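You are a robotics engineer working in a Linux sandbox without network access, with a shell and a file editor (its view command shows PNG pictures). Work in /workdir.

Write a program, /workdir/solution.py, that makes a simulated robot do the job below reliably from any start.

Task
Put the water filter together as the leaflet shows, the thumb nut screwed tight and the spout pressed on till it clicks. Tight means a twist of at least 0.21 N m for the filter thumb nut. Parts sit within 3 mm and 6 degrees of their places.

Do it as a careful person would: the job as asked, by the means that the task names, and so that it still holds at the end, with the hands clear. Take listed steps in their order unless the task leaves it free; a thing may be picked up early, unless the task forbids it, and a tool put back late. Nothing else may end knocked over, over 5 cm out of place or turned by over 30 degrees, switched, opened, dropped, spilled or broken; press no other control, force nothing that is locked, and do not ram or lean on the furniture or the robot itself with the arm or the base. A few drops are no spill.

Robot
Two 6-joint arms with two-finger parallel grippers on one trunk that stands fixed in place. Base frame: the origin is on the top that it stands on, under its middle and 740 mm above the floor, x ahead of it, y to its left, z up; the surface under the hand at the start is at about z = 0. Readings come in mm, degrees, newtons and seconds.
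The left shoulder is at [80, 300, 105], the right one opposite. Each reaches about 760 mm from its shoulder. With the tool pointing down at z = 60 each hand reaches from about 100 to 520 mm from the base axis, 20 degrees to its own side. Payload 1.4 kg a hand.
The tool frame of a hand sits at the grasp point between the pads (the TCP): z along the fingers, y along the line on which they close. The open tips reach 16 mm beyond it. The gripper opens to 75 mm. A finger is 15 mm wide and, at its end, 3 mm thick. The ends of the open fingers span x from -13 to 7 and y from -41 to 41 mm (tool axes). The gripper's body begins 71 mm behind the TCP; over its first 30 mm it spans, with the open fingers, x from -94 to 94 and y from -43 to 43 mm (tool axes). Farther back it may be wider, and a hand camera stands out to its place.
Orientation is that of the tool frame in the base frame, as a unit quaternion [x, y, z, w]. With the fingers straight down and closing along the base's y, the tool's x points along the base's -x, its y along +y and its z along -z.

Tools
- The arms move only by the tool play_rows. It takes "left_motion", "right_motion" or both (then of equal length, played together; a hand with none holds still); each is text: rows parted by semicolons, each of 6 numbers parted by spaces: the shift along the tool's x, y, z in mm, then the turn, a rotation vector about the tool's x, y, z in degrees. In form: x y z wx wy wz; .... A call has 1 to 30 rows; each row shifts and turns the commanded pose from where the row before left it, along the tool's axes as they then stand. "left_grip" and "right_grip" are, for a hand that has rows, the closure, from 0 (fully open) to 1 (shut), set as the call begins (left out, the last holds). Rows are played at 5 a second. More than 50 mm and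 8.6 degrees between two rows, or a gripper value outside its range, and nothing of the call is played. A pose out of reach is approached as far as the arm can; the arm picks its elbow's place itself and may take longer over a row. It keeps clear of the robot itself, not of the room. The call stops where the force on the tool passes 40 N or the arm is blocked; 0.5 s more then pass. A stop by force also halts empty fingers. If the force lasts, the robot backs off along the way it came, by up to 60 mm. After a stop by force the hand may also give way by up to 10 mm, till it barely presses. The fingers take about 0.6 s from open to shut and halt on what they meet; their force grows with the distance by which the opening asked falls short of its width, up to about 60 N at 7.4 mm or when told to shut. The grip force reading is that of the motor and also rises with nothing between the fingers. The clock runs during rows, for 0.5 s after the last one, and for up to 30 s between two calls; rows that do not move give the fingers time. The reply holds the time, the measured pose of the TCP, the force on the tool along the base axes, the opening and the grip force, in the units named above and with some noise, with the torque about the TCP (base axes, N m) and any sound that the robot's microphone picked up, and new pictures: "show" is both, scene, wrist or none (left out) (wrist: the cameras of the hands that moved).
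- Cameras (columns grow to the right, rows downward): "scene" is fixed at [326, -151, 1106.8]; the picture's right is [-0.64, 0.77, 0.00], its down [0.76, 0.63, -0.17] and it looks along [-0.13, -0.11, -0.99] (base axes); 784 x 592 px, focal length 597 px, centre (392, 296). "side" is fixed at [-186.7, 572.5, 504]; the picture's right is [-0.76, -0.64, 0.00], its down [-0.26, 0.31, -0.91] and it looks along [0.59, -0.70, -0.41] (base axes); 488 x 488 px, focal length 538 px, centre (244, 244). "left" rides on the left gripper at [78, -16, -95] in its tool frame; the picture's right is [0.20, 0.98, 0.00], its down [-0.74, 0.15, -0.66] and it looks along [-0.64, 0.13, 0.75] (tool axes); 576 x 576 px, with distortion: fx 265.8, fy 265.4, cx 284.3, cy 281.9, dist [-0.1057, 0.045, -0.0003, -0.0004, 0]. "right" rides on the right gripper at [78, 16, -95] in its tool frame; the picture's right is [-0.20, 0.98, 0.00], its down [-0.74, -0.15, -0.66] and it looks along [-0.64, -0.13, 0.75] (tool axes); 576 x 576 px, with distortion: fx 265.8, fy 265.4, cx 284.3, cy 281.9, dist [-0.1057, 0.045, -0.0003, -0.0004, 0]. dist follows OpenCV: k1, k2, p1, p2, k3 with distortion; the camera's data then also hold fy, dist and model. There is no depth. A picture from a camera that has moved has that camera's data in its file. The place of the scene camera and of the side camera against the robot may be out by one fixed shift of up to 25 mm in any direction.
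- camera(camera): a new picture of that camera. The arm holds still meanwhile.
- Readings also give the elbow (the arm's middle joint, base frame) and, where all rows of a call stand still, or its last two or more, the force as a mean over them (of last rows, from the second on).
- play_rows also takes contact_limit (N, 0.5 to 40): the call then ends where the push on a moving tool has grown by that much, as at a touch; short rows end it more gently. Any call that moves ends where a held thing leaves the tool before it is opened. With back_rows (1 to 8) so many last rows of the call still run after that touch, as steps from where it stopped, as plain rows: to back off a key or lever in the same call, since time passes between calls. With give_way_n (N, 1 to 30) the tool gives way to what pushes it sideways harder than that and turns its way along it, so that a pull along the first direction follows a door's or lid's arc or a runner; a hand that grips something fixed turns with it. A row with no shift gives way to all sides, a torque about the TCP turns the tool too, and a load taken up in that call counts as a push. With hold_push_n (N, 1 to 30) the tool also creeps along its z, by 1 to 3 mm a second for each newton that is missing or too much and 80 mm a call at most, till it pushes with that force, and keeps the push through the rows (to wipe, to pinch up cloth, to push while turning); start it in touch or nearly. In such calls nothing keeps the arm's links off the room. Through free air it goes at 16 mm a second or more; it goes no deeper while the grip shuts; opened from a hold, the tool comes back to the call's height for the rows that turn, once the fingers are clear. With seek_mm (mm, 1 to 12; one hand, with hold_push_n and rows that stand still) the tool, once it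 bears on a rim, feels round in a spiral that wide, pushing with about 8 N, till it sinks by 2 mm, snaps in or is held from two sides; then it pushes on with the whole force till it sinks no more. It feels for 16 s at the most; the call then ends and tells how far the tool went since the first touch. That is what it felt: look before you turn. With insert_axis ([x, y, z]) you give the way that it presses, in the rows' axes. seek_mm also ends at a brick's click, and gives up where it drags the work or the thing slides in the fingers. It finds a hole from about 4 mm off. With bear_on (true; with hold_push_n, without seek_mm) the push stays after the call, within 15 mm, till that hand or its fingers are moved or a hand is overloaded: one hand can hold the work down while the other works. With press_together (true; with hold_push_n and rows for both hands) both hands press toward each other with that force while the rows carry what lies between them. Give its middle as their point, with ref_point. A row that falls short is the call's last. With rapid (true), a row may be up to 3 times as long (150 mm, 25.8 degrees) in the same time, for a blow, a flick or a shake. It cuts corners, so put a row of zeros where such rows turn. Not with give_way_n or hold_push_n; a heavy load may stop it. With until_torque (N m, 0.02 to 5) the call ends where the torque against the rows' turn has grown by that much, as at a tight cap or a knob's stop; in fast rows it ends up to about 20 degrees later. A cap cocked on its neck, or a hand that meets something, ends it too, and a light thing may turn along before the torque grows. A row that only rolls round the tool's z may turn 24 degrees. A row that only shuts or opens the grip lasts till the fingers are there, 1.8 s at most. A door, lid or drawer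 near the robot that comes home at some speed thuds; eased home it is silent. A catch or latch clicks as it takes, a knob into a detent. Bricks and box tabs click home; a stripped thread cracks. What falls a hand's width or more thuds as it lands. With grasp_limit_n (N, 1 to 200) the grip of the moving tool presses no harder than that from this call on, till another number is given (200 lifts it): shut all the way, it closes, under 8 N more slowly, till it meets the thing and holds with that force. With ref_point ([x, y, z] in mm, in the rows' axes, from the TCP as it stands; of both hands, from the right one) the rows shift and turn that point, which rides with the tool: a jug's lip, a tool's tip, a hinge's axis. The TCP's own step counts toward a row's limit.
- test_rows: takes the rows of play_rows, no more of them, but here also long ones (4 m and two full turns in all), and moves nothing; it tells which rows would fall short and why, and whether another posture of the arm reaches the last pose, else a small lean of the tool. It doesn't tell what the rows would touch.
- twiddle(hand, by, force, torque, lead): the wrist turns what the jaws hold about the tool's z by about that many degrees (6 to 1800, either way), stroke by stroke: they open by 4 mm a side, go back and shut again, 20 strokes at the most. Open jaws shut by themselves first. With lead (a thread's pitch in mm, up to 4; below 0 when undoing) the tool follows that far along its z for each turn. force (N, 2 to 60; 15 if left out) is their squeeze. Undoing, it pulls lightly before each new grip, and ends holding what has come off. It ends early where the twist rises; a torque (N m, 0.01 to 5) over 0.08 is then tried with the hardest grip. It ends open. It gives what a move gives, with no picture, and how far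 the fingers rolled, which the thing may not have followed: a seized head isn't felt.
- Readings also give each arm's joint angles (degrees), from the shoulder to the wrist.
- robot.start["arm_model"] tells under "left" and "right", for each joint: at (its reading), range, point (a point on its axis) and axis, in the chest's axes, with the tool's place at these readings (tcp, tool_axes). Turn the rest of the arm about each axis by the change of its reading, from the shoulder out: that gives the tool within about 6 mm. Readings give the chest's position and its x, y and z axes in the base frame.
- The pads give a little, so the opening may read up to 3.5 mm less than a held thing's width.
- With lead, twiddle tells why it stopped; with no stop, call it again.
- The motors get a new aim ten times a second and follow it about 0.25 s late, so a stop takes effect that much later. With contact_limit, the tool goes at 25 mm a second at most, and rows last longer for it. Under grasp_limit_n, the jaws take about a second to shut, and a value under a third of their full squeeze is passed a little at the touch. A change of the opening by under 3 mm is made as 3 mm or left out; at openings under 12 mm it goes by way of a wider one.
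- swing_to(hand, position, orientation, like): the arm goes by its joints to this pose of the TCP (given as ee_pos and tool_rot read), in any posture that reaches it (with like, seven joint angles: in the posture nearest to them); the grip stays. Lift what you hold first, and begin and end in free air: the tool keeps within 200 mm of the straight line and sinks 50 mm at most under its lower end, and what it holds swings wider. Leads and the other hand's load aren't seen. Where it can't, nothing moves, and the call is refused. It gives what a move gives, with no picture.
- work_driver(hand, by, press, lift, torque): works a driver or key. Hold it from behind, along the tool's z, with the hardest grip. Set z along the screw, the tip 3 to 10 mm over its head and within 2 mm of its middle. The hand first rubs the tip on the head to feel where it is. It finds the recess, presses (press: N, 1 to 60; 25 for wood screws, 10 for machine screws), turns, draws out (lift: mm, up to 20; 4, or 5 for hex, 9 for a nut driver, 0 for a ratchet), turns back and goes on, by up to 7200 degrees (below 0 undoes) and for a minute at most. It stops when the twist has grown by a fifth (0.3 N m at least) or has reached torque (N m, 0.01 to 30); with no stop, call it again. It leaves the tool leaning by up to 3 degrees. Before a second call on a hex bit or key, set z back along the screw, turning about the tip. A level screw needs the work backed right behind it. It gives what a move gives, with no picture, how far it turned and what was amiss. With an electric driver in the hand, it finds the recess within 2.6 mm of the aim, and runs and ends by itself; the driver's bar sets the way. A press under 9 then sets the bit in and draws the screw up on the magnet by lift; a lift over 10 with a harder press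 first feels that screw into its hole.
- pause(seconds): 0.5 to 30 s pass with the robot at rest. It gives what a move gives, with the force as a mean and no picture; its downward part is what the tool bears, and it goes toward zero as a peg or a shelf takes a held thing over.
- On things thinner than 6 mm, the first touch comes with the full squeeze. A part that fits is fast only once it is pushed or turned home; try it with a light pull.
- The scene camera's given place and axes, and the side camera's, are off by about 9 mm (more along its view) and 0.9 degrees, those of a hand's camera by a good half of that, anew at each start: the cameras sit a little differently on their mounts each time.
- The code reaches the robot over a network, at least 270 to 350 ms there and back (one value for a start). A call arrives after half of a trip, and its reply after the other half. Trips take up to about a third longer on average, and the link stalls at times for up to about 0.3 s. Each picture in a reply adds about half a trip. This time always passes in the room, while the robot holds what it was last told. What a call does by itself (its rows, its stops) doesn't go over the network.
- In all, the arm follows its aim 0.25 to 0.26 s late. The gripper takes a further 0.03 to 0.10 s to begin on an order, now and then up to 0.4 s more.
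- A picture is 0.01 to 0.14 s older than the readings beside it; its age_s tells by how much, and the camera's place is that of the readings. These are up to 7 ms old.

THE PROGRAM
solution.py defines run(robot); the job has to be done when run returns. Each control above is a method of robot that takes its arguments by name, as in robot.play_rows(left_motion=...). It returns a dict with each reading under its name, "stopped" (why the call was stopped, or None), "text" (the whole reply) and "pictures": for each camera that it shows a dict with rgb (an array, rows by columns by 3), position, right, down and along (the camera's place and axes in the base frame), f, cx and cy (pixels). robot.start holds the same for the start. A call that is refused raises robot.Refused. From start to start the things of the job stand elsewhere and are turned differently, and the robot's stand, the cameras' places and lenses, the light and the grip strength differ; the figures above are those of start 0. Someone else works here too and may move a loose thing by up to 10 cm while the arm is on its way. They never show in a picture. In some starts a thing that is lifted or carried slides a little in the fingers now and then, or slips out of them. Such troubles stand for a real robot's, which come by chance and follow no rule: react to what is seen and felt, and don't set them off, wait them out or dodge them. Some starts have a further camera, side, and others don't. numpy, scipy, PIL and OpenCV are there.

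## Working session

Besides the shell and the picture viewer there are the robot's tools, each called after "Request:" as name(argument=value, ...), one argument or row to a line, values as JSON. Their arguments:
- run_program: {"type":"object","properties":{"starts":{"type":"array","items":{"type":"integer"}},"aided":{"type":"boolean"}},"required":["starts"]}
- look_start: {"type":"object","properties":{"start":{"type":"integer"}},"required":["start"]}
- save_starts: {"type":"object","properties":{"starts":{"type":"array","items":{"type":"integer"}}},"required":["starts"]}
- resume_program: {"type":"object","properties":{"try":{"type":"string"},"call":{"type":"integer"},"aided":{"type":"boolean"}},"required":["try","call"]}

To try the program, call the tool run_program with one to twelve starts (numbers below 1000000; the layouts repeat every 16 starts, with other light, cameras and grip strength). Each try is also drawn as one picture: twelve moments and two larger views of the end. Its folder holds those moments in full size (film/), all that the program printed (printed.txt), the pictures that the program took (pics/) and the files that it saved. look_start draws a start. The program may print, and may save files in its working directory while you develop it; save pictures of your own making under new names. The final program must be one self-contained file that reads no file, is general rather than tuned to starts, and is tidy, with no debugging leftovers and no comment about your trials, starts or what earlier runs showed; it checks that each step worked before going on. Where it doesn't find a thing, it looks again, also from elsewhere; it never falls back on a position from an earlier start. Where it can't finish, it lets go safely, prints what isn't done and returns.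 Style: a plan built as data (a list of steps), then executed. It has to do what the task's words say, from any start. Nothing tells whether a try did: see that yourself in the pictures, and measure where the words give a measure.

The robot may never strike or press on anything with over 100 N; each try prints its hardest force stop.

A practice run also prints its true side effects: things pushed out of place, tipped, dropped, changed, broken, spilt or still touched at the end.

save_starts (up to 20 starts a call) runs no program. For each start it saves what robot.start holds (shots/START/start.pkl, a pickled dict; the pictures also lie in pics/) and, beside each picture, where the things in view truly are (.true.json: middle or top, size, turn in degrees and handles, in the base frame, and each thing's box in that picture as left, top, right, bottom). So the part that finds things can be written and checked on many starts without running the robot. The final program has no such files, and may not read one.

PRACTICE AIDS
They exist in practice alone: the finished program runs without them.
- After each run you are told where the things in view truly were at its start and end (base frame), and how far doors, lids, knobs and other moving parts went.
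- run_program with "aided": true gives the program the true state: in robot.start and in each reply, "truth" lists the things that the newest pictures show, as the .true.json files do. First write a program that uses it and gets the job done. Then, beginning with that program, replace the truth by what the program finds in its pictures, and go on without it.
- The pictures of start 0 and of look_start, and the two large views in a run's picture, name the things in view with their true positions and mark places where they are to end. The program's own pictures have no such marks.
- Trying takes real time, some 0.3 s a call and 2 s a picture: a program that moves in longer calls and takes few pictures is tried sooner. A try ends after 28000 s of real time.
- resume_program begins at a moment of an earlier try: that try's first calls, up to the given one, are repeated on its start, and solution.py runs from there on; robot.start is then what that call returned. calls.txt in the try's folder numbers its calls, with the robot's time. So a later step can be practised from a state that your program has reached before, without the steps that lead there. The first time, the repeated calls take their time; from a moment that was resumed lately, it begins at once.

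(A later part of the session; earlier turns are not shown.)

Request:
run_program(
  starts=[1,3],
  aided=true,
)

```text
start 1: the program crashed; ended at 82 s after 25 calls; force stops 0; side effects: airer flannel was pushed out of place; airer is still touched; picture: runs/009_start1/film.png
truly, at the start (base frame, mm): filter base middle [333.0, -204.0, 82.0], turned 96.0 degrees; seal ring middle [234.0, 175.0, 15.0], turned -82.0 degrees; strainer disc middle [260.0, -422.0, 17.0], turned -90.0 degrees; carbon cartridge middle [380.0, -490.0, 21.0], turned -90.0 degrees; strainer disc middle [260.0, -490.0, 17.0], turned -90.0 degrees; resin cartridge middle [380.0, -558.0, 21.0], turned -90.0 degrees; strainer disc middle [260.0, -558.0, 17.0], turned -90.0 degrees; mineral cartridge middle [380.0, -422.0, 21.0], turned -90.0 degrees; filter sleeve middle [392.0, 197.0, 64.0], turned -82.0 degrees; filter lid middle [315.0, 131.0, 14.0], turned -82.0 degrees; filter thumb nut middle [249.0, 66.0, 16.0], turned -82.0 degrees; filter spout middle [385.0, 80.0, 66.0], turned -172.0 degrees; small washing tub middle [315.0, -730.0, 45.0], turned -90.0 degrees; small yellow t-shirt middle [326.0, -738.0, 36.0], its own corners (two of the hem, then the upper outer ends) [[301.0, -786.0, 5.0], [309.0, -718.0, 5.0], [294.0, -654.0, 5.0], [367.0, -783.0, 5.0]], the middle of its top edge [344.0, -678.0, 40.0], 19% lying open; housing tray middle [315.0, 131.0, 10.0], turned -82.0 degrees; cartridge tray middle [330.0, -490.0, 9.0], turned -90.0 degrees
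truly, at the end (base frame, mm): filter base middle [333.0, -204.0, 82.0], turned 96.0 degrees; seal ring middle [234.0, 175.0, 15.0], turned -82.0 degrees; strainer disc middle [260.0, -422.0, 17.0], turned -90.0 degrees; carbon cartridge middle [380.0, -490.0, 21.0], turned -90.0 degrees; strainer disc middle [260.0, -490.0, 17.0], turned -90.0 degrees; resin cartridge middle [380.0, -558.0, 21.0], turned -90.0 degrees; strainer disc middle [260.0, -558.0, 17.0], turned -90.0 degrees; mineral cartridge middle [380.0, -422.0, 21.0], turned -90.0 degrees; filter sleeve middle [392.0, 197.0, 64.0], turned -82.0 degrees; filter lid middle [315.0, 131.0, 14.0], turned -82.0 degrees; filter thumb nut middle [249.0, 66.0, 16.0], turned -82.0 degrees; filter spout middle [385.0, 80.0, 66.0], turned -172.0 degrees; cartridge tray middle [330.0, -490.0, 9.0], turned -90.0 degrees; small washing tub middle [315.0, -730.0, 45.0], turned -90.0 degrees; small yellow t-shirt middle [326.0, -738.0, 36.0], its own corners (two of the hem, then the upper outer ends) [[301.0, -786.0, 5.0], [309.0, -718.0, 5.0], [294.0, -654.0, 5.0], [367.0, -783.0, 5.0]], the middle of its top edge [344.0, -678.0, 40.0], 19% lying open
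 ]), 0), (np.float64(0.34), array([394.3, 192.8]), 0)] [[392.0, 197.0, 64.0]]
   look 2 c9 l jump [ 0.2  0.2  0.1  0.1  0.2 -0.2] tr10 ba9 ri10 li9 nu9
spout [(np.float64(0.54), array([401.9,  79.7]), 159), (np.float64(0.52), array([398.3,  81.3]), -165), (np.float64(0.45), array([397.3,  81.5]), -36)] [[385.0, 80.0, 66.0]]
sleeve [(np.float64(0.39), array([192. , 177.5]), 0), (np.float64(0.3), array([197.9, 127.1]), 0), (np.float64(0.3), array([394.8, 193.4]), 0)] [[392.0, 197.0, 64.0]]
   look 3 c11 l jump [ 0.2 -0.1  0.2 -0.1  0.  -0.1] tr9 tr7 ri10 li9 DI6 DI5 di6 nu9
spout [(np.float64(0.59), array([404.1,  79. ]), -171), (np.float64(0.58), array([398.5,  83. ]), 141), (np.float64(0.49), array([400.8,  81.6]), -162)] [[385.0, 80.0, 66.0]]
sleeve [(np.float64(0.43), array([210.4, 212.4]), 0), (np.float64(0.33), array([218.9, 125.1]), 0), (np.float64(0.31), array([382.2, 136.4]), 0)] [[392.0, 197.0, 64.0]]
   look 4 c13 l jump [ 0.3  0.8  0.8 -0.2  0.1  0. ] tr10 tr8 ba8 re10 mi7 di6 di6 DI6 ca8
   look 5 c17 r jump [-0.1 -3.1  3.8 -1.7  0.5  0. ] tr10 re8 mi10 di9 di9 di9 ca10
   look 6 c19 r jump [-0.  -0.2  0.1  0.3 -0.2  0.1] tr10 re9 mi9 di9 di8 di10 ca9
   look 7 c21 r jump [ 1.5  0.6 -0.4  0.1  0.   0.3] tr8 re9 mi10 di9 di9 di9 ca9
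   look 8 c23 r jump [-0.7 -1.5  1.3  0.1 -0.3  0.2] tr10 tr10 ba7 re9 li10 mi9 di9 di9 ca9 NU0
   est-true tra[ 0.7 -4.1 -0.2] tra[-1.  -3.   0.1] bas[ 0.6 -3.1  0.2] rin[ 0.6 -3.1 -0.1] res[ 0.  -3.1 -0.1] lid[ 0.9 -3.   0.1] min[-0.6 -2.4  0.2] dis[ 0.2 -2.9 -0.2] dis[ 0.1 -2.7  0.2] dis[ 0.  -3.1 -0. ] car[ 0.1 -3.  -0.1] nut[ 0.4 -3.1 -0.1]
[ 0.3 -0.3 -0.8  0.5 -2.   1.7] [ 62.8 300.8 105.3] [[ 0.2 -0.3 -0.1 -0.1 -0.1  0.3]
 [ 0.6  1.   1.   1.3  1.   0.7]]
[-0.  -0.2 -0.8  0.3 -0.8  1. ] [  61.4 -300.1  106. ] [[ 0.3  0.  -0.1 -0.1 -0.   0.1]
 [ 0.4  0.8  1.   1.   0.9  0.7]]
Traceback (most recent call last):
  File "solution.py", line 1050, in run
    save(cell,'s1')
    ~~~~^^^^^^^^^^^
  File "solution.py", line 1024, in save
    pickle.dump((obj,dict(DBG,last=None)),open(name+'.pkl','wb'));print('saved',name,'at call',DBG['calls'])
    ~~~~~~~~~~~^^^^^^^^^^^^^^^^^^^^^^^^^^^^^^^^^^^^^^^^^^^^^^^^^^
_pickle.PicklingError: Can't pickle <class '<run_path>.Cell'>: import of module '<run_path>' failed

start 3: the program crashed; ended at 91 s after 26 calls; force stops 0; side effects: none; picture: runs/009_start3/film.png
truly, at the start (base frame, mm): filter base middle [326.0, 80.0, 82.0], turned 178.0 degrees; seal ring middle [206.0, 420.0, 15.0], turned -76.0 degrees; strainer disc middle [260.0, -172.0, 17.0], turned -90.0 degrees; carbon cartridge middle [380.0, -240.0, 21.0], turned -90.0 degrees; strainer disc middle [260.0, -240.0, 17.0], turned -90.0 degrees; resin cartridge middle [380.0, -308.0, 21.0], turned -90.0 degrees; strainer disc middle [260.0, -308.0, 17.0], turned -90.0 degrees; mineral cartridge middle [380.0, -172.0, 21.0], turned -90.0 degrees; filter sleeve middle [361.0, 457.0, 64.0], turned -76.0 degrees; filter lid middle [291.0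, 384.0, 14.0], turned -76.0 degrees; filter thumb nut middle [231.0, 313.0, 16.0], turned -76.0 degrees; filter spout middle [366.0, 340.0, 66.0], turned -166.0 degrees; cartridge tray middle [330.0, -240.0, 9.0], turned -90.0 degrees; housing tray middle [291.0, 384.0, 10.0], turned -76.0 degrees; filter leaflet middle [569.0, 158.0, 133.0], turned -90.0 degrees; small yellow t-shirt middle [326.0, -488.0, 36.0], its own corners (two of the hem, then the upper outer ends) [[301.0, -536.0, 5.0], [309.0, -468.0, 5.0], [294.0, -404.0, 5.0], [367.0, -533.0, 5.0]], the middle of its top edge [344.0, -428.0, 40.0], 19% lying open
truly, at the end (base frame, mm): filter base middle [326.0, 80.0, 82.0], turned 178.0 degrees; seal ring middle [206.0, 420.0, 15.0], turned -76.0 degrees; strainer disc middle [260.0, -172.0, 17.0], turned -90.0 degrees; carbon cartridge middle [380.0, -240.0, 21.0], turned -90.0 degrees; strainer disc middle [260.0, -240.0, 17.0], turned -90.0 degrees; resin cartridge middle [380.0, -308.0, 21.0], turned -90.0 degrees; strainer disc middle [260.0, -308.0, 17.0], turned -90.0 degrees; mineral cartridge middle [380.0, -172.0, 21.0], turned -90.0 degrees; filter sleeve middle [361.0, 457.0, 64.0], turned -76.0 degrees; filter lid middle [291.0, 384.0, 14.0], turned -76.0 degrees; filter thumb nut middle [231.0, 313.0, 16.0], turned -76.0 degrees; filter spout middle [366.0, 340.0, 66.0], turned -166.0 degrees; small yellow t-shirt middle [326.0, -488.0, 36.0], its own corners (two of the hem, then the upper outer ends) [[301.0, -536.0, 5.0], [309.0, -468.0, 5.0], [294.0, -404.0, 5.0], [367.0, -533.0, 5.0]], the middle of its top edge [344.0, -428.0, 40.0], 19% lying open; small washing tub middle [315.0, -480.0, 45.0], turned -90.0 degrees; housing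 tray middle [291.0, 384.0, 10.0], turned -76.0 degrees
4 -0. ] tr9 ba8 ri7 li10 mi9 nu10
   look 5 c17 l jump [ 7.8 -2.7  8.1 -1.6 -3.3  0.3] tr10 ri10 li9
spout [(np.float64(0.61), array([417.3, 350. ]), -175), (np.float64(0.56), array([417., 350.]), 4), (np.float64(0.56), array([374.5, 339. ]), 15)] [[366.0, 340.0, 66.0]]
sleeve [(np.float64(0.41), array([363.8, 452.7]), 0), (np.float64(0.37), array([180.5, 382.2]), 0), (np.float64(0.3), array([241.9, 365.8]), 0)] [[361.0, 457.0, 64.0]]
   look 6 c19 l jump [ 1.  -0.4 -0.4 -0.2 -0.  -0.1] tr10 ri10 li9
spout [(np.float64(0.57), array([388.7, 339.2]), -167), (np.float64(0.44), array([370.9, 338.9]), -156), (np.float64(0.41), array([362.1, 332.6]), 17)] [[366.0, 340.0, 66.0]]
sleeve [(np.float64(0.35), array([366.1, 452.3]), 0), (np.float64(0.3), array([209.2, 360.5]), 0), (np.float64(0.29), array([380.1, 312.3]), 0)] [[361.0, 457.0, 64.0]]
   look 7 c21 l jump [-0.2  0.3 -0.3 -0.1 -0.1  0.2] tr10 ba9 ri10 li10 nu9
spout [(np.float64(0.51), array([378.7, 342.2]), 163), (np.float64(0.45), array([379.4, 342.2]), 96), (np.float64(0.45), array([377.6, 341.9]), -22)] [[366.0, 340.0, 66.0]]
sleeve [(np.float64(0.43), array([367.5, 452.9]), 0), (np.float64(0.27), array([417.3, 401.9]), 0), (np.float64(0.25), array([228.7, 346.6]), 0)] [[361.0, 457.0, 64.0]]
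   look 8 c23 l jump [ 2.2 -1.2 -0.7  0.3 -0.2  0. ] tr10 tr10 ba8 re10 mi9 di8 di8 di8 ca9
   est-true tra[ 4.8 -5.7 -0.2] tra[ 6.8 -4.1  0.2] bas[ 6.3 -5.6 -0.1] rin[ 6.1 -3.6  0.1] res[ 4.8 -6.   0.1] lid[ 7.  -4.2 -0.1] min[ 4.7 -5.6  0.1] dis[ 4.9 -5.4  0.1] dis[ 4.6 -5.6  0. ] dis[ 4.3 -5.7  0. ] car[ 5.1 -5.9 -0.1] nut[ 6.8 -4.4 -0.2]
[ 0.5  0.6 -1.  -1.7 -2.4  0.6] [ 59.4 299.3 106. ] [[ 0.  -0.  -0.2 -0.1 -0.6 -0.8]
 [ 0.4  1.   1.1  1.   0.5  0.7]]
[-0.1 -0.  -1.3 -2.1 -1.8  4.8] [  53.6 -298.8  105.2] [[ 0.1  0.  -0.5  0.2  0.8  0.9]
 [ 0.4  0.9  1.1  1.2  0.5  0.4]]
Traceback (most recent call last):
  File "solution.py", line 1050, in run
    save(cell,'s1')
    ~~~~^^^^^^^^^^^
  File "solution.py", line 1024, in save
    pickle.dump((obj,dict(DBG,last=None)),open(name+'.pkl','wb'));print('saved',name,'at call',DBG['calls'])
    ~~~~~~~~~~~^^^^^^^^^^^^^^^^^^^^^^^^^^^^^^^^^^^^^^^^^^^^^^^^^^
_pickle.PicklingError: Can't pickle <class '<run_path>.Cell'>: import of module '<run_path>' failed
```

```bash
cd /workdir && ls && wc -l src/*.py dbg.py x1.py
```

```text
D.pkl
bund.py
bund2.py
cams.pkl
dbg.py
dev.py
dims.py
errm.py
exp1.py
exp2.py
exp3.py
fing.pkl
fing.py
fing2.pkl
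fing2.py
fingm.py
kin.py
mk.sh
mont.py
old
pics
poses.pkl
runs
shots
solution.py
src
start0
t1.py
t2.py
t3.py
v
x1.py
zoom.py
  130 src/a_geom.py
   61 src/b_belief.py
   94 src/c_view.py
  152 src/d_shapes.py
  171 src/e_sight.py
  163 src/f_arm.py
  203 src/g_cell.py
   55 dbg.py
   31 x1.py
 1060 total
```

```bash
cd /workdir && cat src/a_geom.py src/b_belief.py src/c_view.py
```

```text
from itertools import product

import cv2
import numpy as np
from scipy.linalg import block_diag
from scipy.spatial.transform import Rotation

# ---------------------------------------------------------------- geometry

EX, EY, EZ = np.eye(3)
TOOL_DOWN = np.diag([-1.0, 1.0, -1.0])


def turn(axis, degrees):
    return cv2.Rodrigues(np.asarray(axis, float) * np.radians(degrees))[0]


def rotvec(matrix):
    return Rotation.from_matrix(matrix).as_rotvec(degrees=True)


def unit(vector):
    return np.asarray(vector, float) / np.linalg.norm(vector)


def wrap(degrees):
    return (degrees + 180.0) % 360.0 - 180.0


def bearing(vector):
    return np.degrees(np.arctan2(vector[1], vector[0]))


def heading(degrees):
    return np.array([np.cos(np.radians(degrees)), np.sin(np.radians(degrees)), 0.0])


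def at_height(point, z):
    return np.array([point[0], point[1], z], float)


def attitude(yaw, pitch):
    """Tool axes with level jaws and the fingers leaning from straight down toward `yaw`."""
    return turn(EZ, yaw) @ turn(EY, -pitch) @ TOOL_DOWN


class Pose:
    """A rigid placement: axes (columns) and origin."""

    def __init__(self, axes=None, origin=(0.0, 0.0, 0.0)):
        self.axes = np.eye(3) if axes is None else np.asarray(axes, float)
        self.origin = np.asarray(origin, float)

    def __mul__(self, other):
        return Pose(self.axes @ other.axes, self.axes @ other.origin + self.origin)

    def __call__(self, points):
        return np.asarray(points, float) @ self.axes.T + self.origin

    def inverse(self):
        return Pose(self.axes.T, -self.axes.T @ self.origin)

    def nudged(self, step):
        """Shifted by step[:3] (mm) and turned about the origin by step[3:] (degrees), outer axes."""
        return Pose(turn(step[3:], 1.0) @ self.axes, self.origin + step[:3])

    def minus(self, other):
        return np.r_[self.origin - other.origin, rotvec(self.axes @ other.axes.T)]


class Kinematics:
    """Joints: waist, shoulder, elbow, wrist pitch, wrist swing, roll; measured from the arm's foot."""

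    UPPER, FORE, FORE_RISE, WRIST = 264.0, 252.25, 13.76, 73.8
    TCP = np.array([44.0, 0.0, 166.5])
    LOW = np.array([-140.0, -88.0, 2.0, -88.0, -88.0, -118.0])
    HIGH = np.array([140.0, 118.0, 175.0, 88.0, 88.0, 118.0])

    @classmethod
    def chain(cls, q):
        """Elbow and wrist positions, and the pose of the tool."""
        waist = turn(EZ, q[0])
        a, b = np.radians([q[1], q[1] + q[2] - cls.FORE_RISE])
        elbow = np.array([20.0 + cls.UPPER * np.sin(a), 0.0, cls.UPPER * np.cos(a)])
        wrist = elbow + cls.FORE * np.array([np.sin(b), 0.0, np.cos(b)])
        pitched = turn(EY, q[1] + q[2] + q[3] - 180.0)
        axes = waist @ pitched @ turn(EX, q[4]) @ turn(EZ, q[5]) @ TOOL_DOWN
        return waist @ elbow, waist @ wrist, Pose(axes, waist @ (wrist - cls.WRIST * pitched[:, 2]) + axes @ cls.TCP)

    @classmethod
    def forward(cls, q):
        return cls.chain(q)[2]

    @classmethod
    def inverse(cls, pose):
        """Joint angles for a pose; beyond the length of the arm the elbow comes out straight."""
        centre = pose(-cls.TCP)
        waist = bearing(centre)
        m = turn(EZ, -waist) @ pose.axes @ TOOL_DOWN
        pitch, swing, roll = np.arctan2(m[0, 2], m[2, 2]), -np.arcsin(m[1, 2]), np.arctan2(m[1, 0], m[1, 1])
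        out = np.hypot(centre[0], centre[1]) - 20.0 + cls.WRIST * np.sin(pitch)
        up = centre[2] + cls.WRIST * np.cos(pitch)
        bend = np.arccos(np.clip((out ** 2 + up ** 2 - cls.UPPER ** 2 - cls.FORE ** 2) / (2 * cls.UPPER * cls.FORE), -1, 1))
        shoulder = np.arctan2(out, up) - np.arctan2(cls.FORE * np.sin(bend), cls.UPPER + cls.FORE * np.cos(bend))
        elbow = bend + np.radians(cls.FORE_RISE)
        return np.r_[waist, np.degrees([shoulder, elbow, pitch + np.pi - shoulder - elbow, swing, roll])]

    @classmethod
    def margin(cls, q):
        """Degrees left to the nearest joint stop or to a stretched elbow."""
        return min(np.min(q - cls.LOW), np.min(cls.HIGH - q), q[2] - 30.0)

    @classmethod
    def linkage(cls, q):
        """A point on each joint's axis, the axes, and the pose of the tool."""
        elbow, wrist, tool = cls.chain(q)
        centre = tool(-cls.TCP)
        level = heading(q[0] + 90.0)
        points = np.array([[0.0, 0.0, 0.0], 20.0 * heading(q[0]), elbow, wrist, centre, centre])
        return points, np.array([EZ, level, level, level, np.cross(level, unit(wrist - centre)), -tool.axes[:, 2]]), tool

    @classmethod
    def loads(cls, q):
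        """The levers (dm) by which like weights at the elbow, wrist and hand turn each joint."""
        points, axes, tool = cls.linkage(q)
        weights = [(points[2], 2), (points[3], 3), (tool([-40.0, 0.0, -110.0]), 6)]
        return sum((axes[:, 1] * (at[0] - points[:, 0]) - axes[:, 0] * (at[1] - points[:, 1])) * (np.arange(6) < borne)
                   for at, borne in weights) / 100.0


# ---------------------------------------------------------------- what is known, and how well

class Belief:
    """The joint covariance of everything that the pictures refine: arms, cameras and things."""

    def __init__(self):
        self.members = []
        self.cover = np.zeros((0, 0))

    def join(self, member, spread):
        member.slots = len(self.cover) + np.arange(len(spread))
        self.members.append(member)
        self.cover = block_diag(self.cover, np.diag(np.square(spread)))

    def shift(self, step):
        for member in self.members:
            member.shift(step[member.slots])

    def loosen(self, slots, spread, keep=1.0):
        factor = np.ones(len(self.cover))
        factor[slots] = keep
        self.cover *= np.outer(factor, factor)
        self.cover[slots, slots] += np.square(spread)


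def levered(jacobian, lever):
    """The Jacobian of a point that rides on a frame, `lever` away from its origin."""
    return np.vstack([jacobian[:3] + np.radians(np.cross(jacobian[3:].T, lever).T), jacobian[3:]])


class Frame:
    """An uncertain placement, in the room or riding on a parent."""

    def __init__(self, belief, local, spread, parent=None):
        self.belief, self.local, self.parent = belief, local, parent
        belief.join(self, spread)

    @property
    def pose(self):
        return self.parent.pose * self.local if self.parent else self.local

    def shift(self, step):
        self.local = self.local.nudged(step)

    def put(self, pose, spread, parent=None):
        self.local, self.parent = parent.pose.inverse() * pose if parent else pose, parent
        self.belief.loosen(self.slots, spread, keep=0.0)

    def loosen(self, spread):
        self.belief.loosen(self.slots, spread)

    def jacobian(self):
        """Shift and turn of the frame, in the room's axes, for each entry of the belief."""
        result, axes = np.zeros((6, len(self.belief.cover))), np.eye(3)
        if self.parent:
            axes = self.parent.pose.axes
            result = levered(self.parent.jacobian(), axes @ self.local.origin)
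        result[:, self.slots] = block_diag(axes, axes)
        return result


# ---------------------------------------------------------------- pictures

def told_pose(picture):
    u, _, v = np.linalg.svd(np.array([picture["right"], picture["down"], picture["along"]], float).T)
    return Pose(u @ v, picture["position"])


def sample(image, pixels):
    """Values of an image at an array of (column, row) pairs with two leading axes."""
    return cv2.remap(image, pixels.astype(np.float32), None, cv2.INTER_LINEAR, borderMode=cv2.BORDER_REPLICATE)


def ramp(value, low, high):
    return np.clip((value - low) / (high - low), 0.0, 1.0)


class View:
    """A picture with its lens, prepared for measuring edges and colours."""

    def __init__(self, picture, camera):
        self.rgb, self.camera = np.asarray(picture["rgb"]), camera
        self.focal = np.array([picture["f"], picture.get("fy", picture["f"])], float)
        self.centre = np.array([picture["cx"], picture["cy"]], float) - 0.5
        self.radial = np.array(picture.get("dist", [0.0, 0.0])[:2], float)
        self.smooth = cv2.GaussianBlur(self.rgb.astype(np.float32), (0, 0), 0.7)
        mix = np.array([[0.3, 0.5, 0.2], [0.8, -0.8, 0.0], [0.35, 0.35, -0.7]], np.float32)
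        self.tones = cv2.transform(np.sqrt(self.smooth + 8.0) * 16.0, mix)
        self.open = np.pad(np.ones(np.array(self.rgb.shape[:2]) - 8, np.float32), 4)
        self.maps = {}

    def project(self, points):
        """Pixels of points given in the camera's axes."""
        flat = points[..., :2] / np.maximum(points[..., 2:], 1.0)
        r2 = np.minimum(flat[..., :1] ** 2 + flat[..., 1:] ** 2, 4.0)
        return flat * (1 + self.radial[0] * r2 + self.radial[1] * r2 ** 2) * self.focal + self.centre

    def trace(self, points, halves):
        """Pixels, half lengths (as vectors) and normals of edge pieces given in the camera's axes."""
        pixels = self.project(points)
        along = (self.project(points + 0.1 * halves) - pixels) * 10.0
        return pixels, along, along[..., ::-1] * [1.0, -1.0] / (np.linalg.norm(along, axis=-1, keepdims=True) + 1e-9)

    def block(self, points):
        """Leave out of all measuring what lies behind the hull of these points (camera's axes)."""
        hull = cv2.convexHull(np.clip(self.project(points), -3000, 3000).astype(np.int32))
        cv2.fillConvexPoly(self.open, hull, 0.0)
        cv2.polylines(self.open, [hull], True, 0.0, 6)

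    def nearest_edges(self, pixels, along, normals, spread):
        """For each piece, the offset of the likeliest edge along its normal and a weight for it."""
        reach = np.ceil(2.5 * spread + 2.0)
        offsets = np.arange(-reach, reach + 0.01, 0.5)
        line = pixels[:, None] + offsets[:, None] * normals[:, None]
        profile = sum(sample(self.tones, line + k * along[:, None]) for k in np.linspace(-0.8, 0.8, 5)) / 5.0
        strength = np.linalg.norm(profile[:, 2:] - profile[:, :-2], axis=-1)
        before, here, after = strength[:, :-2], strength[:, 1:-1], strength[:, 2:]
        peak = (here > before) & (here >= after)
        place = offsets[2:-2] + 0.25 * (before - after) / np.minimum(before - 2 * here + after, -1e-6) * peak
        odds = peak * here ** 2 / (here ** 2 + 4.0 ** 2) * (1 + here / 30.0) * np.exp(-0.5 * (place / spread) ** 2)
        pick = np.arange(len(pixels)), np.argmax(odds, 1)
        return place[pick], odds[pick] / (odds.sum(1) + 0.15)

    def edge_support(self, pixels, normals, blur):
        """Up to 1 for each piece: how clearly an edge with that normal runs through it."""
        if "edges" not in self.maps:
            smooth = cv2.GaussianBlur(self.tones, (0, 0), 0.5)
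            dx, dy = (cv2.Sobel(smooth, cv2.CV_32F, *d, scale=0.125) for d in ((1, 0), (0, 1)))
            xx, yy, xy = np.sum(dx * dx, -1), np.sum(dy * dy, -1), np.sum(dx * dy, -1)
            self.maps["edges"] = np.dstack([xx - yy, 2 * xy]) * (self.open / (xx + yy + 3.5 ** 2))[..., None]
        if blur not in self.maps:
            self.maps[blur] = cv2.GaussianBlur(self.maps["edges"], (0, 0), blur) * np.hypot(1.0, blur / 2.0)
        field = sample(self.maps[blur], pixels)
        nx, ny = normals[..., 0], normals[..., 1]
        return np.clip(field[..., 0] * (nx * nx - ny * ny) + field[..., 1] * 2 * nx * ny, -0.1, 1.0)

    def colours(self):
        """For each colour name, a map of how well the pixels answer to it."""
        if "colours" not in self.maps:
            pixels = self.smooth[::6, ::6].reshape(-1, 3)
            light = pixels.mean(1)
            plain = (np.ptp(pixels, axis=1) < 0.25 * light) & (light > np.median(light))
            grey = np.median(pixels[plain], axis=0) if plain.any() else np.full(3, 170.0)
            hue, rich, value = cv2.split(cv2.cvtColor((self.smooth + 5.0) / grey.astype(np.float32), cv2.COLOR_RGB2HSV))
            dull = ramp(rich, 0.6, 0.4)
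            self.maps["colours"] = {
                "red": ramp(np.abs(wrap(hue)), 22, 12) * ramp(rich, 0.25, 0.45),
                "orange": ramp(np.abs(hue - 30), 20, 13) * ramp(rich, 0.3, 0.5),
                "blue": ramp(np.abs(hue - 218), 30, 18) * ramp(rich, 0.3, 0.5),
                "white": ramp(value, 0.8, 1.1) * ramp(rich, 0.3, 0.2),
                "black": ramp(value, 0.55, 0.3) * dull,
                "slate": ramp(value, 0.9, 0.7) * ramp(value, 0.1, 0.2) * dull * ramp(np.abs(hue - 205), 70, 45)}
        return self.maps["colours"]
```

```bash
cd /workdir && cat src/d_shapes.py src/e_sight.py
```

```text
# ---------------------------------------------------------------- shapes

class Shape:
    """Edges of a thing as short pieces, and the upright tubes that it fills.

    A piece with a radius is the outline of a round bar; a sharp one shows where one of
    its two faces is turned to the camera.
    """

    def __init__(self, height, radius, turns=None):
        self.height, self.radius = height, radius
        self.turns, self.turned = turns, turns is not None
        self.pieces = np.zeros((0, 13))
        self.tubes = []
        self.hull = []
        self.coats = []

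    def curve(self, points, radius=0.0, faces=None):
        points = np.asarray(points, float)
        half = np.diff(points, axis=0) / 2.0
        outward = np.cross(half, EZ) / np.linalg.norm(half, axis=1, keepdims=True)
        normals = {"up": EZ + 0 * half, "down": -EZ + 0 * half, "out": outward, "in": -outward, "any": 0 * half}
        first, second = (faces or "any any").split()
        for signed in (radius, -radius) if radius else (0.0,):
            rows = np.c_[points[:-1] + half, half, np.full(len(half), signed), normals[first], normals[second]]
            self.pieces = np.vstack([self.pieces, rows])
        return self

    def circle(self, radius, z, faces=None, x=0.0, bar=0.0):
        count = int(np.clip(radius * 1.3, 10, 36))
        return self.curve([heading(a) * radius / np.cos(np.pi / count) + [x, 0.0, z]
                           for a in np.linspace(0.0, 360.0, count + 1)], bar, faces)

    def bar(self, radius, low, high, x=0.0):
        count = max(int((high - low) / 6.0 + 0.5), 1)
        return self.curve([[x, 0.0, z] for z in np.linspace(low, high, count + 1)], radius)

    def post(self, radius, low, high, x=0.0, bore=0.0, foot="out down"):
        self.bar(radius, low, high, x).circle(radius, high, "up out", x)
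        if foot:
            self.circle(radius, low, foot, x)
        if bore:
            self.circle(bore, high, "up up", x)
        self.tubes.append((x, bore, radius, low, high))
        return self

    def oblong(self, length, width, corner, z, faces, x=0.0, step=8.0):
        """A rectangle with round corners."""
        points = []
        for k, (sx, sy) in enumerate([(1, 1), (-1, 1), (-1, -1), (1, -1)]):
            centre = np.array([x + sx * (length / 2 - corner), sy * (width / 2 - corner), z])
            points += [centre + corner * heading(90 * k + a) for a in np.linspace(0, 90, 6)]
            side = (width if k % 2 else length) - 2 * corner
            shares = np.linspace(0, side, int(side / step) + 1)[1:-1]
            points += list(points[-1] + np.outer(shares, heading(90 * k + 180)))
        return self.curve(points + points[:1], 0.0, faces)

    def paint(self, colour, radii, z, x=0.0, count=8):
        """Points on circles at which the thing has this colour."""
        self.coats.append((colour, np.array([heading(a + 20.0 * r) * r + [x, 0.0, z] for r in radii
                                             for a in np.arange(count) * 360.0 / count])))
        return self

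    def bulk(self, radius, low, high, x=0.0):
        """Room that the hand has to keep out of, though it hides nothing."""
        self.hull.append((x, 0.0, radius, low, high))
        return self

    def facing(self, eye):
        """Edge points and whether they show, for an eye given in the shape's own axes."""
        middle, half, radius = self.pieces[:, :3], self.pieces[:, 3:6], self.pieces[:, 6:7]
        sight = eye - middle
        sight = sight / np.linalg.norm(sight, axis=-1, keepdims=True)
        across = np.cross(half, sight)
        breadth = np.linalg.norm(across, axis=-1, keepdims=True)
        turned = np.maximum(np.sum(sight * self.pieces[:, 7:10], -1), np.sum(sight * self.pieces[:, 10:], -1))
        plain = ~self.pieces[:, 7:].any(1)
        slanted = breadth[..., 0] > 0.25 * np.linalg.norm(half, axis=1)
        return middle + radius * across / (breadth + 1e-9), (plain | (turned > 0.08)) & slanted

    def hides(self, eye, points, slack):
        """Which of the points, given in the shape's own axes, lie behind its tubes."""
        hidden = np.zeros(len(points), bool)
        ray = eye - points
        ray[:, 2] += 1e-9
        for x, inner, outer, low, high in self.tubes:
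            ends = np.sort((np.array([[low - slack], [high + slack]]) - points[:, 2]) / ray[:, 2], axis=0)
            ends = np.clip(ends, 0.0, 1.0)
            flat = points[:, :2] - [x, 0.0]
            nearest = np.clip(-np.sum(flat * ray[:, :2], 1) / np.sum(ray[:, :2] ** 2, 1), *ends)
            reach = [np.linalg.norm(flat + t[:, None] * ray[:, :2], axis=1) for t in (*ends, nearest)]
            hidden |= (ends[1] > ends[0]) & (reach[2] < outer + slack) & (np.maximum(*reach[:2]) > inner - slack)
        return hidden


def cartridge(colour):
    return Shape(30.0, 22.0).post(22.0, 0.0, 30.0, bore=6.1).paint(colour, (11, 17), 30.0)


def base_shape():
    shape = Shape(164.0, 70.0, (360.0, 15.0)).oblong(150.0, 100.0, 26.0, 20.8, "up out", 19.8).oblong(147.0, 97.5, 26.0, 0.0, "out out", 19.8)
    shape.post(34.6, 21.5, 32.2, bore=30.5, foot="out out").post(5.8, 28.0, 134.0, foot=None).post(3.7, 134.0, 164.0, foot=None)
    shape.post(3.2, 27.0, 39.0, NIPPLE, foot=None).circle(9.6, 26.2, "up up", NIPPLE)
    return shape.paint("white", (41,), 22.0).paint("white", (17,), 22.0, NIPPLE).bulk(55.0, 0.0, 22.0).bulk(55.0, 0.0, 22.0, 42.0)


def spout_shape():
    shape = Shape(120.0, 14.0, (360.0, 30.0)).post(8.7, 0.0, 24.0).bar(3.8, 28.0, 96.0).bar(3.8, 80.0, 96.0, 40.5)
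    shape.curve([[20.25 - 20.25 * np.cos(a), 0.0, 96.0 + 20.25 * np.sin(a)] for a in np.linspace(0, np.pi, 11)], 3.8)
    return shape.bulk(4.0, 24.0, 108.0).bulk(4.0, 78.0, 108.0, 40.5).bulk(4.0, 108.0, 118.0, 11.0).bulk(4.0, 108.0, 118.0, 29.0)


def finger_shape(gap, side):
    """The outlines of both fingers as the hand's own camera sees them."""
    lines = [(-1, (-4.3, 0.4, 17.9), (-55.6, -2.6, -39.0), 20), (-1, (4.9, -7.3, -9.3), (4.8, -3.1, 13.9), 6),
             (-1, (5.1, -25.1, -53.2), (5.2, -8.7, -14.4), 16), (-1, (4.8, -25.4, -60.4), (4.9, -25.3, -54.4), 4),
             (1, (-49.7, 2.1, -33.4), (-7.6, -0.5, 13.1), 18), (1, (-4.5, 0.0, 15.5), (3.4, 0.1, 15.8), 3),
             (1, (5.2, 2.9, 13.5), (5.3, 6.9, -9.8), 8), (1, (5.6, 8.3, -14.7), (5.6, 22.1, -47.4), 14),
             (1, (4.6, 23.6, -50.1), (4.3, 23.9, -62.7), 6)]
    shape = Shape(0.0, 0.0)
    for finger, start, end, count in lines:
        shape.curve((np.linspace(start, end, count + 1) + [0.0, finger * gap / 2, 0.0]) * [1, side, 1])
    return shape


def hand_blocks(gap):
    """The hand as a few convex blocks, in the tool's axes."""
    tip = np.array([[-5, 0, 17], [5, 0, 17], [5, 3.5, 17], [-5, 3.5, 17], [6, 9, -12], [-60, 0, -42], [6, 0, -72]])
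    root = np.array([[6, 9, -12], [6, 26, -53], [6, 27, -72], [-60, 0, -42], [-60, 25, -72], [-75, 0, -72], [6, 0, -72]])
    body = np.array([[x, y, z] for x in (-94, 0) for y in (-60, -30, 0, 30, 60) for z in (-62, -110)], float)
    return [(block + [0, gap / 2, 0]) * [1, finger, 1] for block in (tip, root) for finger in (-1, 1)] + [body]


OPEN = 75.0
NIPPLE = 72.0
TRAY_FLOOR, RIBS = 6.0, 13.0
SHAPES = {
    "tray": Shape(18.0, 110.0, (180.0, 7.5)).oblong(225.0, 265.8, 13.0, 17.6, "in in", step=14.0)
    .oblong(223.5, 264.0, 13.0, 0.0, "out out", step=14.0).paint("slate", (35, 70, 100), TRAY_FLOOR, count=12),
    "base": base_shape(),
    "ring": Shape(4.0, 28.0).circle(26.0, 2.0, bar=2.4).paint("red", (26,), 3.0, count=16).bulk(28.0, 0.0, 4.0),
    "disc": Shape(7.0, 22.0).post(22.1, 0.0, 7.0, bore=6.2).circle(19.4, 7.0, "up up").paint("blue", (8, 20), 7.0),
    "carbon cartridge": cartridge("black"),
    "resin cartridge": cartridge("orange"),
    "mineral cartridge": cartridge("white"),
    "sleeve": Shape(116.0, 28.0).bar(28.0, 0.0, 116.0).circle(28.0, 116.0).circle(28.0, 0.0, "out out").bulk(28.0, 0.0, 116.0),
    "lid": Shape(16.0, 29.5).post(29.6, 7.2, 16.0, bore=4.1).paint("white", (12, 25), 16.0),
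    "nut": Shape(20.0, 16.0).post(15.6, 4.3, 18.2).paint("black", (7, 12), 18.0),
    "spout": spout_shape(),
}


# ---------------------------------------------------------------- fitting shapes to pictures

def lying(shift, yaw=0.0):
    """The uncertainty of a thing that rests on a level surface."""
    return np.array([shift, shift, 0.1, 0.03, 0.03, yaw])


class Thing(Frame):
    def __init__(self, belief, kind, pose, spread, parent=None, shape=None):
        super().__init__(belief, pose, spread, parent)
        self.kind, self.shape = kind, shape or SHAPES[kind]
        self.match = self.shown = 0.0
        self.found = False


class Outline:
    """The edge pieces of one thing that show in a view, and how they move with the belief."""

    def __init__(self, view, thing, others):
        eye, pose = view.camera.pose, thing.pose
        points, facing = thing.shape.facing(pose.inverse()(eye.origin))
        points = pose(points)
        seen = eye.inverse()(points)
        free = facing & (seen[:, 2] > 15.0) & (sample(view.open, view.project(seen)[None])[0] > 0.99)
        for other in others:
            if free.any() and other.shape.tubes:
                back = other.pose.inverse()
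                slack = -0.7 if other is thing or thing.parent is other or thing.parent is other.parent is not None else 2.0
                free[free] = ~other.shape.hides(back(eye.origin), back(points[free]), slack)
        self.thing, self.count, self.share = thing, free.sum(), free.sum() / max(facing.sum(), 1)
        if self.count:
            halves = thing.shape.pieces[free, 3:6] @ pose.axes.T @ eye.axes
            self.pixels, self.along, self.normals = view.trace(seen[free], halves)
            slopes = np.stack([view.project(seen[free] + 0.01 * axis) - self.pixels for axis in eye.axes], -1) * 100.0
            lever = (points[free] - pose.origin)[:, None]
            relative = thing.jacobian() - levered(view.camera.jacobian(), pose.origin - eye.origin)
            self.motion = np.concatenate([slopes, np.radians(np.cross(lever, slopes))], -1) @ relative


def outlines(view, things, others):
    found = [Outline(view, thing, others) for thing in things]
    return [outline for outline in found if outline.count >= 10]


def coat_factor(view, shape, pixels_of):
    """Between 0.25 and 1: how well the picture has the shape's colours at `pixels_of` its spots."""
    factor = 1.0
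    for colour, spots in shape.coats:
        coat = sample(view.colours()[colour], pixels_of(spots)).mean(1)
        factor = factor * (0.25 + 0.75 * ramp(coat, 0.05, 0.65)) ** (1.0 / len(shape.coats))
    return factor


def rough_step(cover, view, line):
    """A draw from the belief that lays an outline onto the picture's edges, by sampling."""
    random = np.random.default_rng(line.count)
    values, vectors = np.linalg.eigh(cover)
    root = vectors * np.sqrt(np.maximum(values, 0.0))
    pick = random.permutation(line.count)[:120]
    pixels, normals, motion = line.pixels[pick], line.normals[pick], line.motion[pick] @ root
    _, sizes, ways = np.linalg.svd(np.einsum("ka,kan->kn", normals, motion) / np.sqrt(len(pick)), False)
    if np.linalg.norm(sizes) < 0.7:
        return np.zeros(len(root))
    sizes, ways = sizes[sizes > 0.2], ways[sizes > 0.2]
    motion = motion @ ways.T
    seen = view.camera.pose.inverse() * line.thing.pose
    best, width = np.zeros((1, len(sizes))), np.full(len(sizes), 1.4)
    for blur in [b for b in (6.0, 4.0, 3.0, 2.0) if b < 1.5 * np.linalg.norm(sizes)] + [1.4, 1.0, 0.7]:
        draws = np.vstack([best, best[random.integers(len(best), size=1500)] + random.normal(size=(1500, len(sizes))) * width])
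        shifts = (draws @ motion.reshape(-1, len(sizes)).T).reshape(len(draws), -1, 2)
        score = view.edge_support(pixels + shifts, normals, blur).mean(1)
        if sizes[0] > 6.0:
            score *= coat_factor(view, line.thing.shape, lambda spots: view.project(seen(spots)) + shifts.mean(1)[:, None])
        best = draws[np.argsort(0.004 * np.sum(draws ** 2, 1) - score)[:30]]
        width = np.minimum(0.7, 0.5 * blur / sizes)
    return root @ ways.T @ best[0]


def refine(belief, view, things, others, prior, total, spreads):
    """Gauss-Newton on the edges, the belief being `total` away from its prior; gives both anew."""
    cover = prior
    for spread in spreads:
        rows, offsets, weights = [], [], []
        for line in outlines(view, things, others):
            offset, weight = view.nearest_edges(line.pixels, line.along, line.normals, spread)
            line.thing.match = np.mean((np.abs(offset) < 1.2 * spread) * ramp(weight, 0.2, 0.6))
            rows.append(np.einsum("ka,kan->kn", line.normals, line.motion))
            offsets.append(offset)
            weights.append(weight / (0.5 ** 2 * (1.0 + line.count / 25.0)))
        if not rows:
            break
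        rows, offsets, weights = np.vstack(rows), np.concatenate(offsets), np.concatenate(weights)
        step = np.zeros(len(total))
        for _ in range(3):
            weighted = rows.T * (weights / (1.0 + ((offsets - rows @ step) / (0.7 * spread)) ** 2))
            cover = np.linalg.solve(np.eye(len(total)) + prior @ (weighted @ rows), prior)
            step = cover @ (weighted @ (offsets + rows @ total)) - total
        belief.shift(step)
        total = total + step
    return (cover + cover.T) / 2.0, total


def absorb(belief, view, things, others):
    """Match the things one by one, then update the belief with all that were found."""
    prior, total, found = belief.cover.copy(), np.zeros(len(belief.cover)), []
    for thing in things:
        thing.match = thing.shown = 0.0
        thing.found = False
        for nudge, needed in ((0.0, 0.55), (1.0, 0.65)):
            line = Outline(view, thing, others)
            thing.shown = line.share
            if line.count < 16 or line.share < 0.25 or (nudge and (line.share < 0.5 or thing.parent)):
                break
            extra = np.zeros(len(total))
            extra[thing.slots] = (nudge * lying(4.0, 5.0 * thing.shape.turned)) ** 2
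            step = rough_step(belief.cover + np.diag(extra), view, line)
            belief.shift(step)
            cover, step = refine(belief, view, [thing], others, belief.cover + np.diag(extra), step, (1.6, 1.1, 0.8))
            if thing.match > needed:
                belief.cover, prior, total, thing.found = cover, prior + np.diag(extra), total + step, True
                found.append(thing)
                break
            belief.shift(-step)
    belief.cover, _ = refine(belief, view, found, others, prior, total, (1.0, 0.8))


def likeness(view, shape, axes, origins, blur, most):
    """How well a view shows the shape at each of some places that lie close together."""
    eye = view.camera.pose
    back = eye.inverse()
    points, facing = shape.facing(axes.T @ (eye.origin - origins.mean(0)))
    pick = np.flatnonzero(facing)
    pick = pick[np.linspace(0, len(pick) - 1, min(most, len(pick))).astype(int)]
    pixels, _, normals = view.trace(back(origins[:, None] + points[pick] @ axes.T), shape.pieces[pick, 3:6] @ axes.T @ eye.axes)
    free = sample(view.open, pixels)
    score = (view.edge_support(pixels, normals, blur) * free).sum(1) / np.maximum(free.sum(1), 0.75 * len(pick))
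    return score * coat_factor(view, shape, lambda spots: view.project(back(origins[:, None] + spots @ axes.T)))


def sightings(view, kind, low, high, z, allowed=None):
    """The best places (score, pose) for an upright thing between two corners, best first."""
    shape, eye = SHAPES[kind], view.camera.pose
    turns = np.arange(0.0, *shape.turns) if shape.turned else np.zeros(1)
    step = float(np.clip(shape.radius / 6.0, 3.0, 12.0))
    tile = np.mgrid[:16, :16, :1].reshape(3, -1).T * step
    seeds = []
    for corner in np.mgrid[low[0]:high[0]:16 * step, low[1]:high[1]:16 * step].reshape(2, -1).T:
        origins = tile + at_height(corner, z)
        origins = origins[np.all(origins[:, :2] < high[:2], 1) & (allowed(origins) if allowed else True)]
        depth = eye.inverse()(origins)[:, 2]
        if len(origins) and depth.min() > 40.0:
            blur = float(2.0 ** np.round(np.log2(max(0.4 * step * view.focal[0] / depth.mean(), 0.7))))
            for yaw in turns:
                score = likeness(view, shape, turn(EZ, yaw), origins, blur, 48)
                seeds += [(score[k], origins[k], yaw, blur) for k in np.argsort(-score)[:3]]
    seeds.sort(key=lambda seed: -seed[0])
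    tried, found = [], []
    for _, origin, yaw, blur in seeds:
        if len(found) < 8 and all(np.linalg.norm(origin - o) > 2.5 * step or abs(wrap(yaw - y)) > 35.0 for o, y in tried):
            tried.append((origin, yaw))
            for share in (0.5, 0.2, 0.08):
                origins = origin + (np.mgrid[-2:3, -2:3, :1].reshape(3, -1).T * share * step)
                yaws = yaw + (np.arange(-2, 3) * share * turns[1] if len(turns) > 1 else turns)
                sharp = max(blur * share, 0.5) if share > 0.1 else 0.5
                scores = np.array([likeness(view, shape, turn(EZ, y), origins, sharp, 160) for y in yaws])
                i, k = np.unravel_index(np.argmax(scores), scores.shape)
                origin, yaw = origins[k], yaws[i]
            found.append((scores.max(), Pose(turn(EZ, yaw), origin)))
    return sorted(found, key=lambda pair: -pair[0])
```

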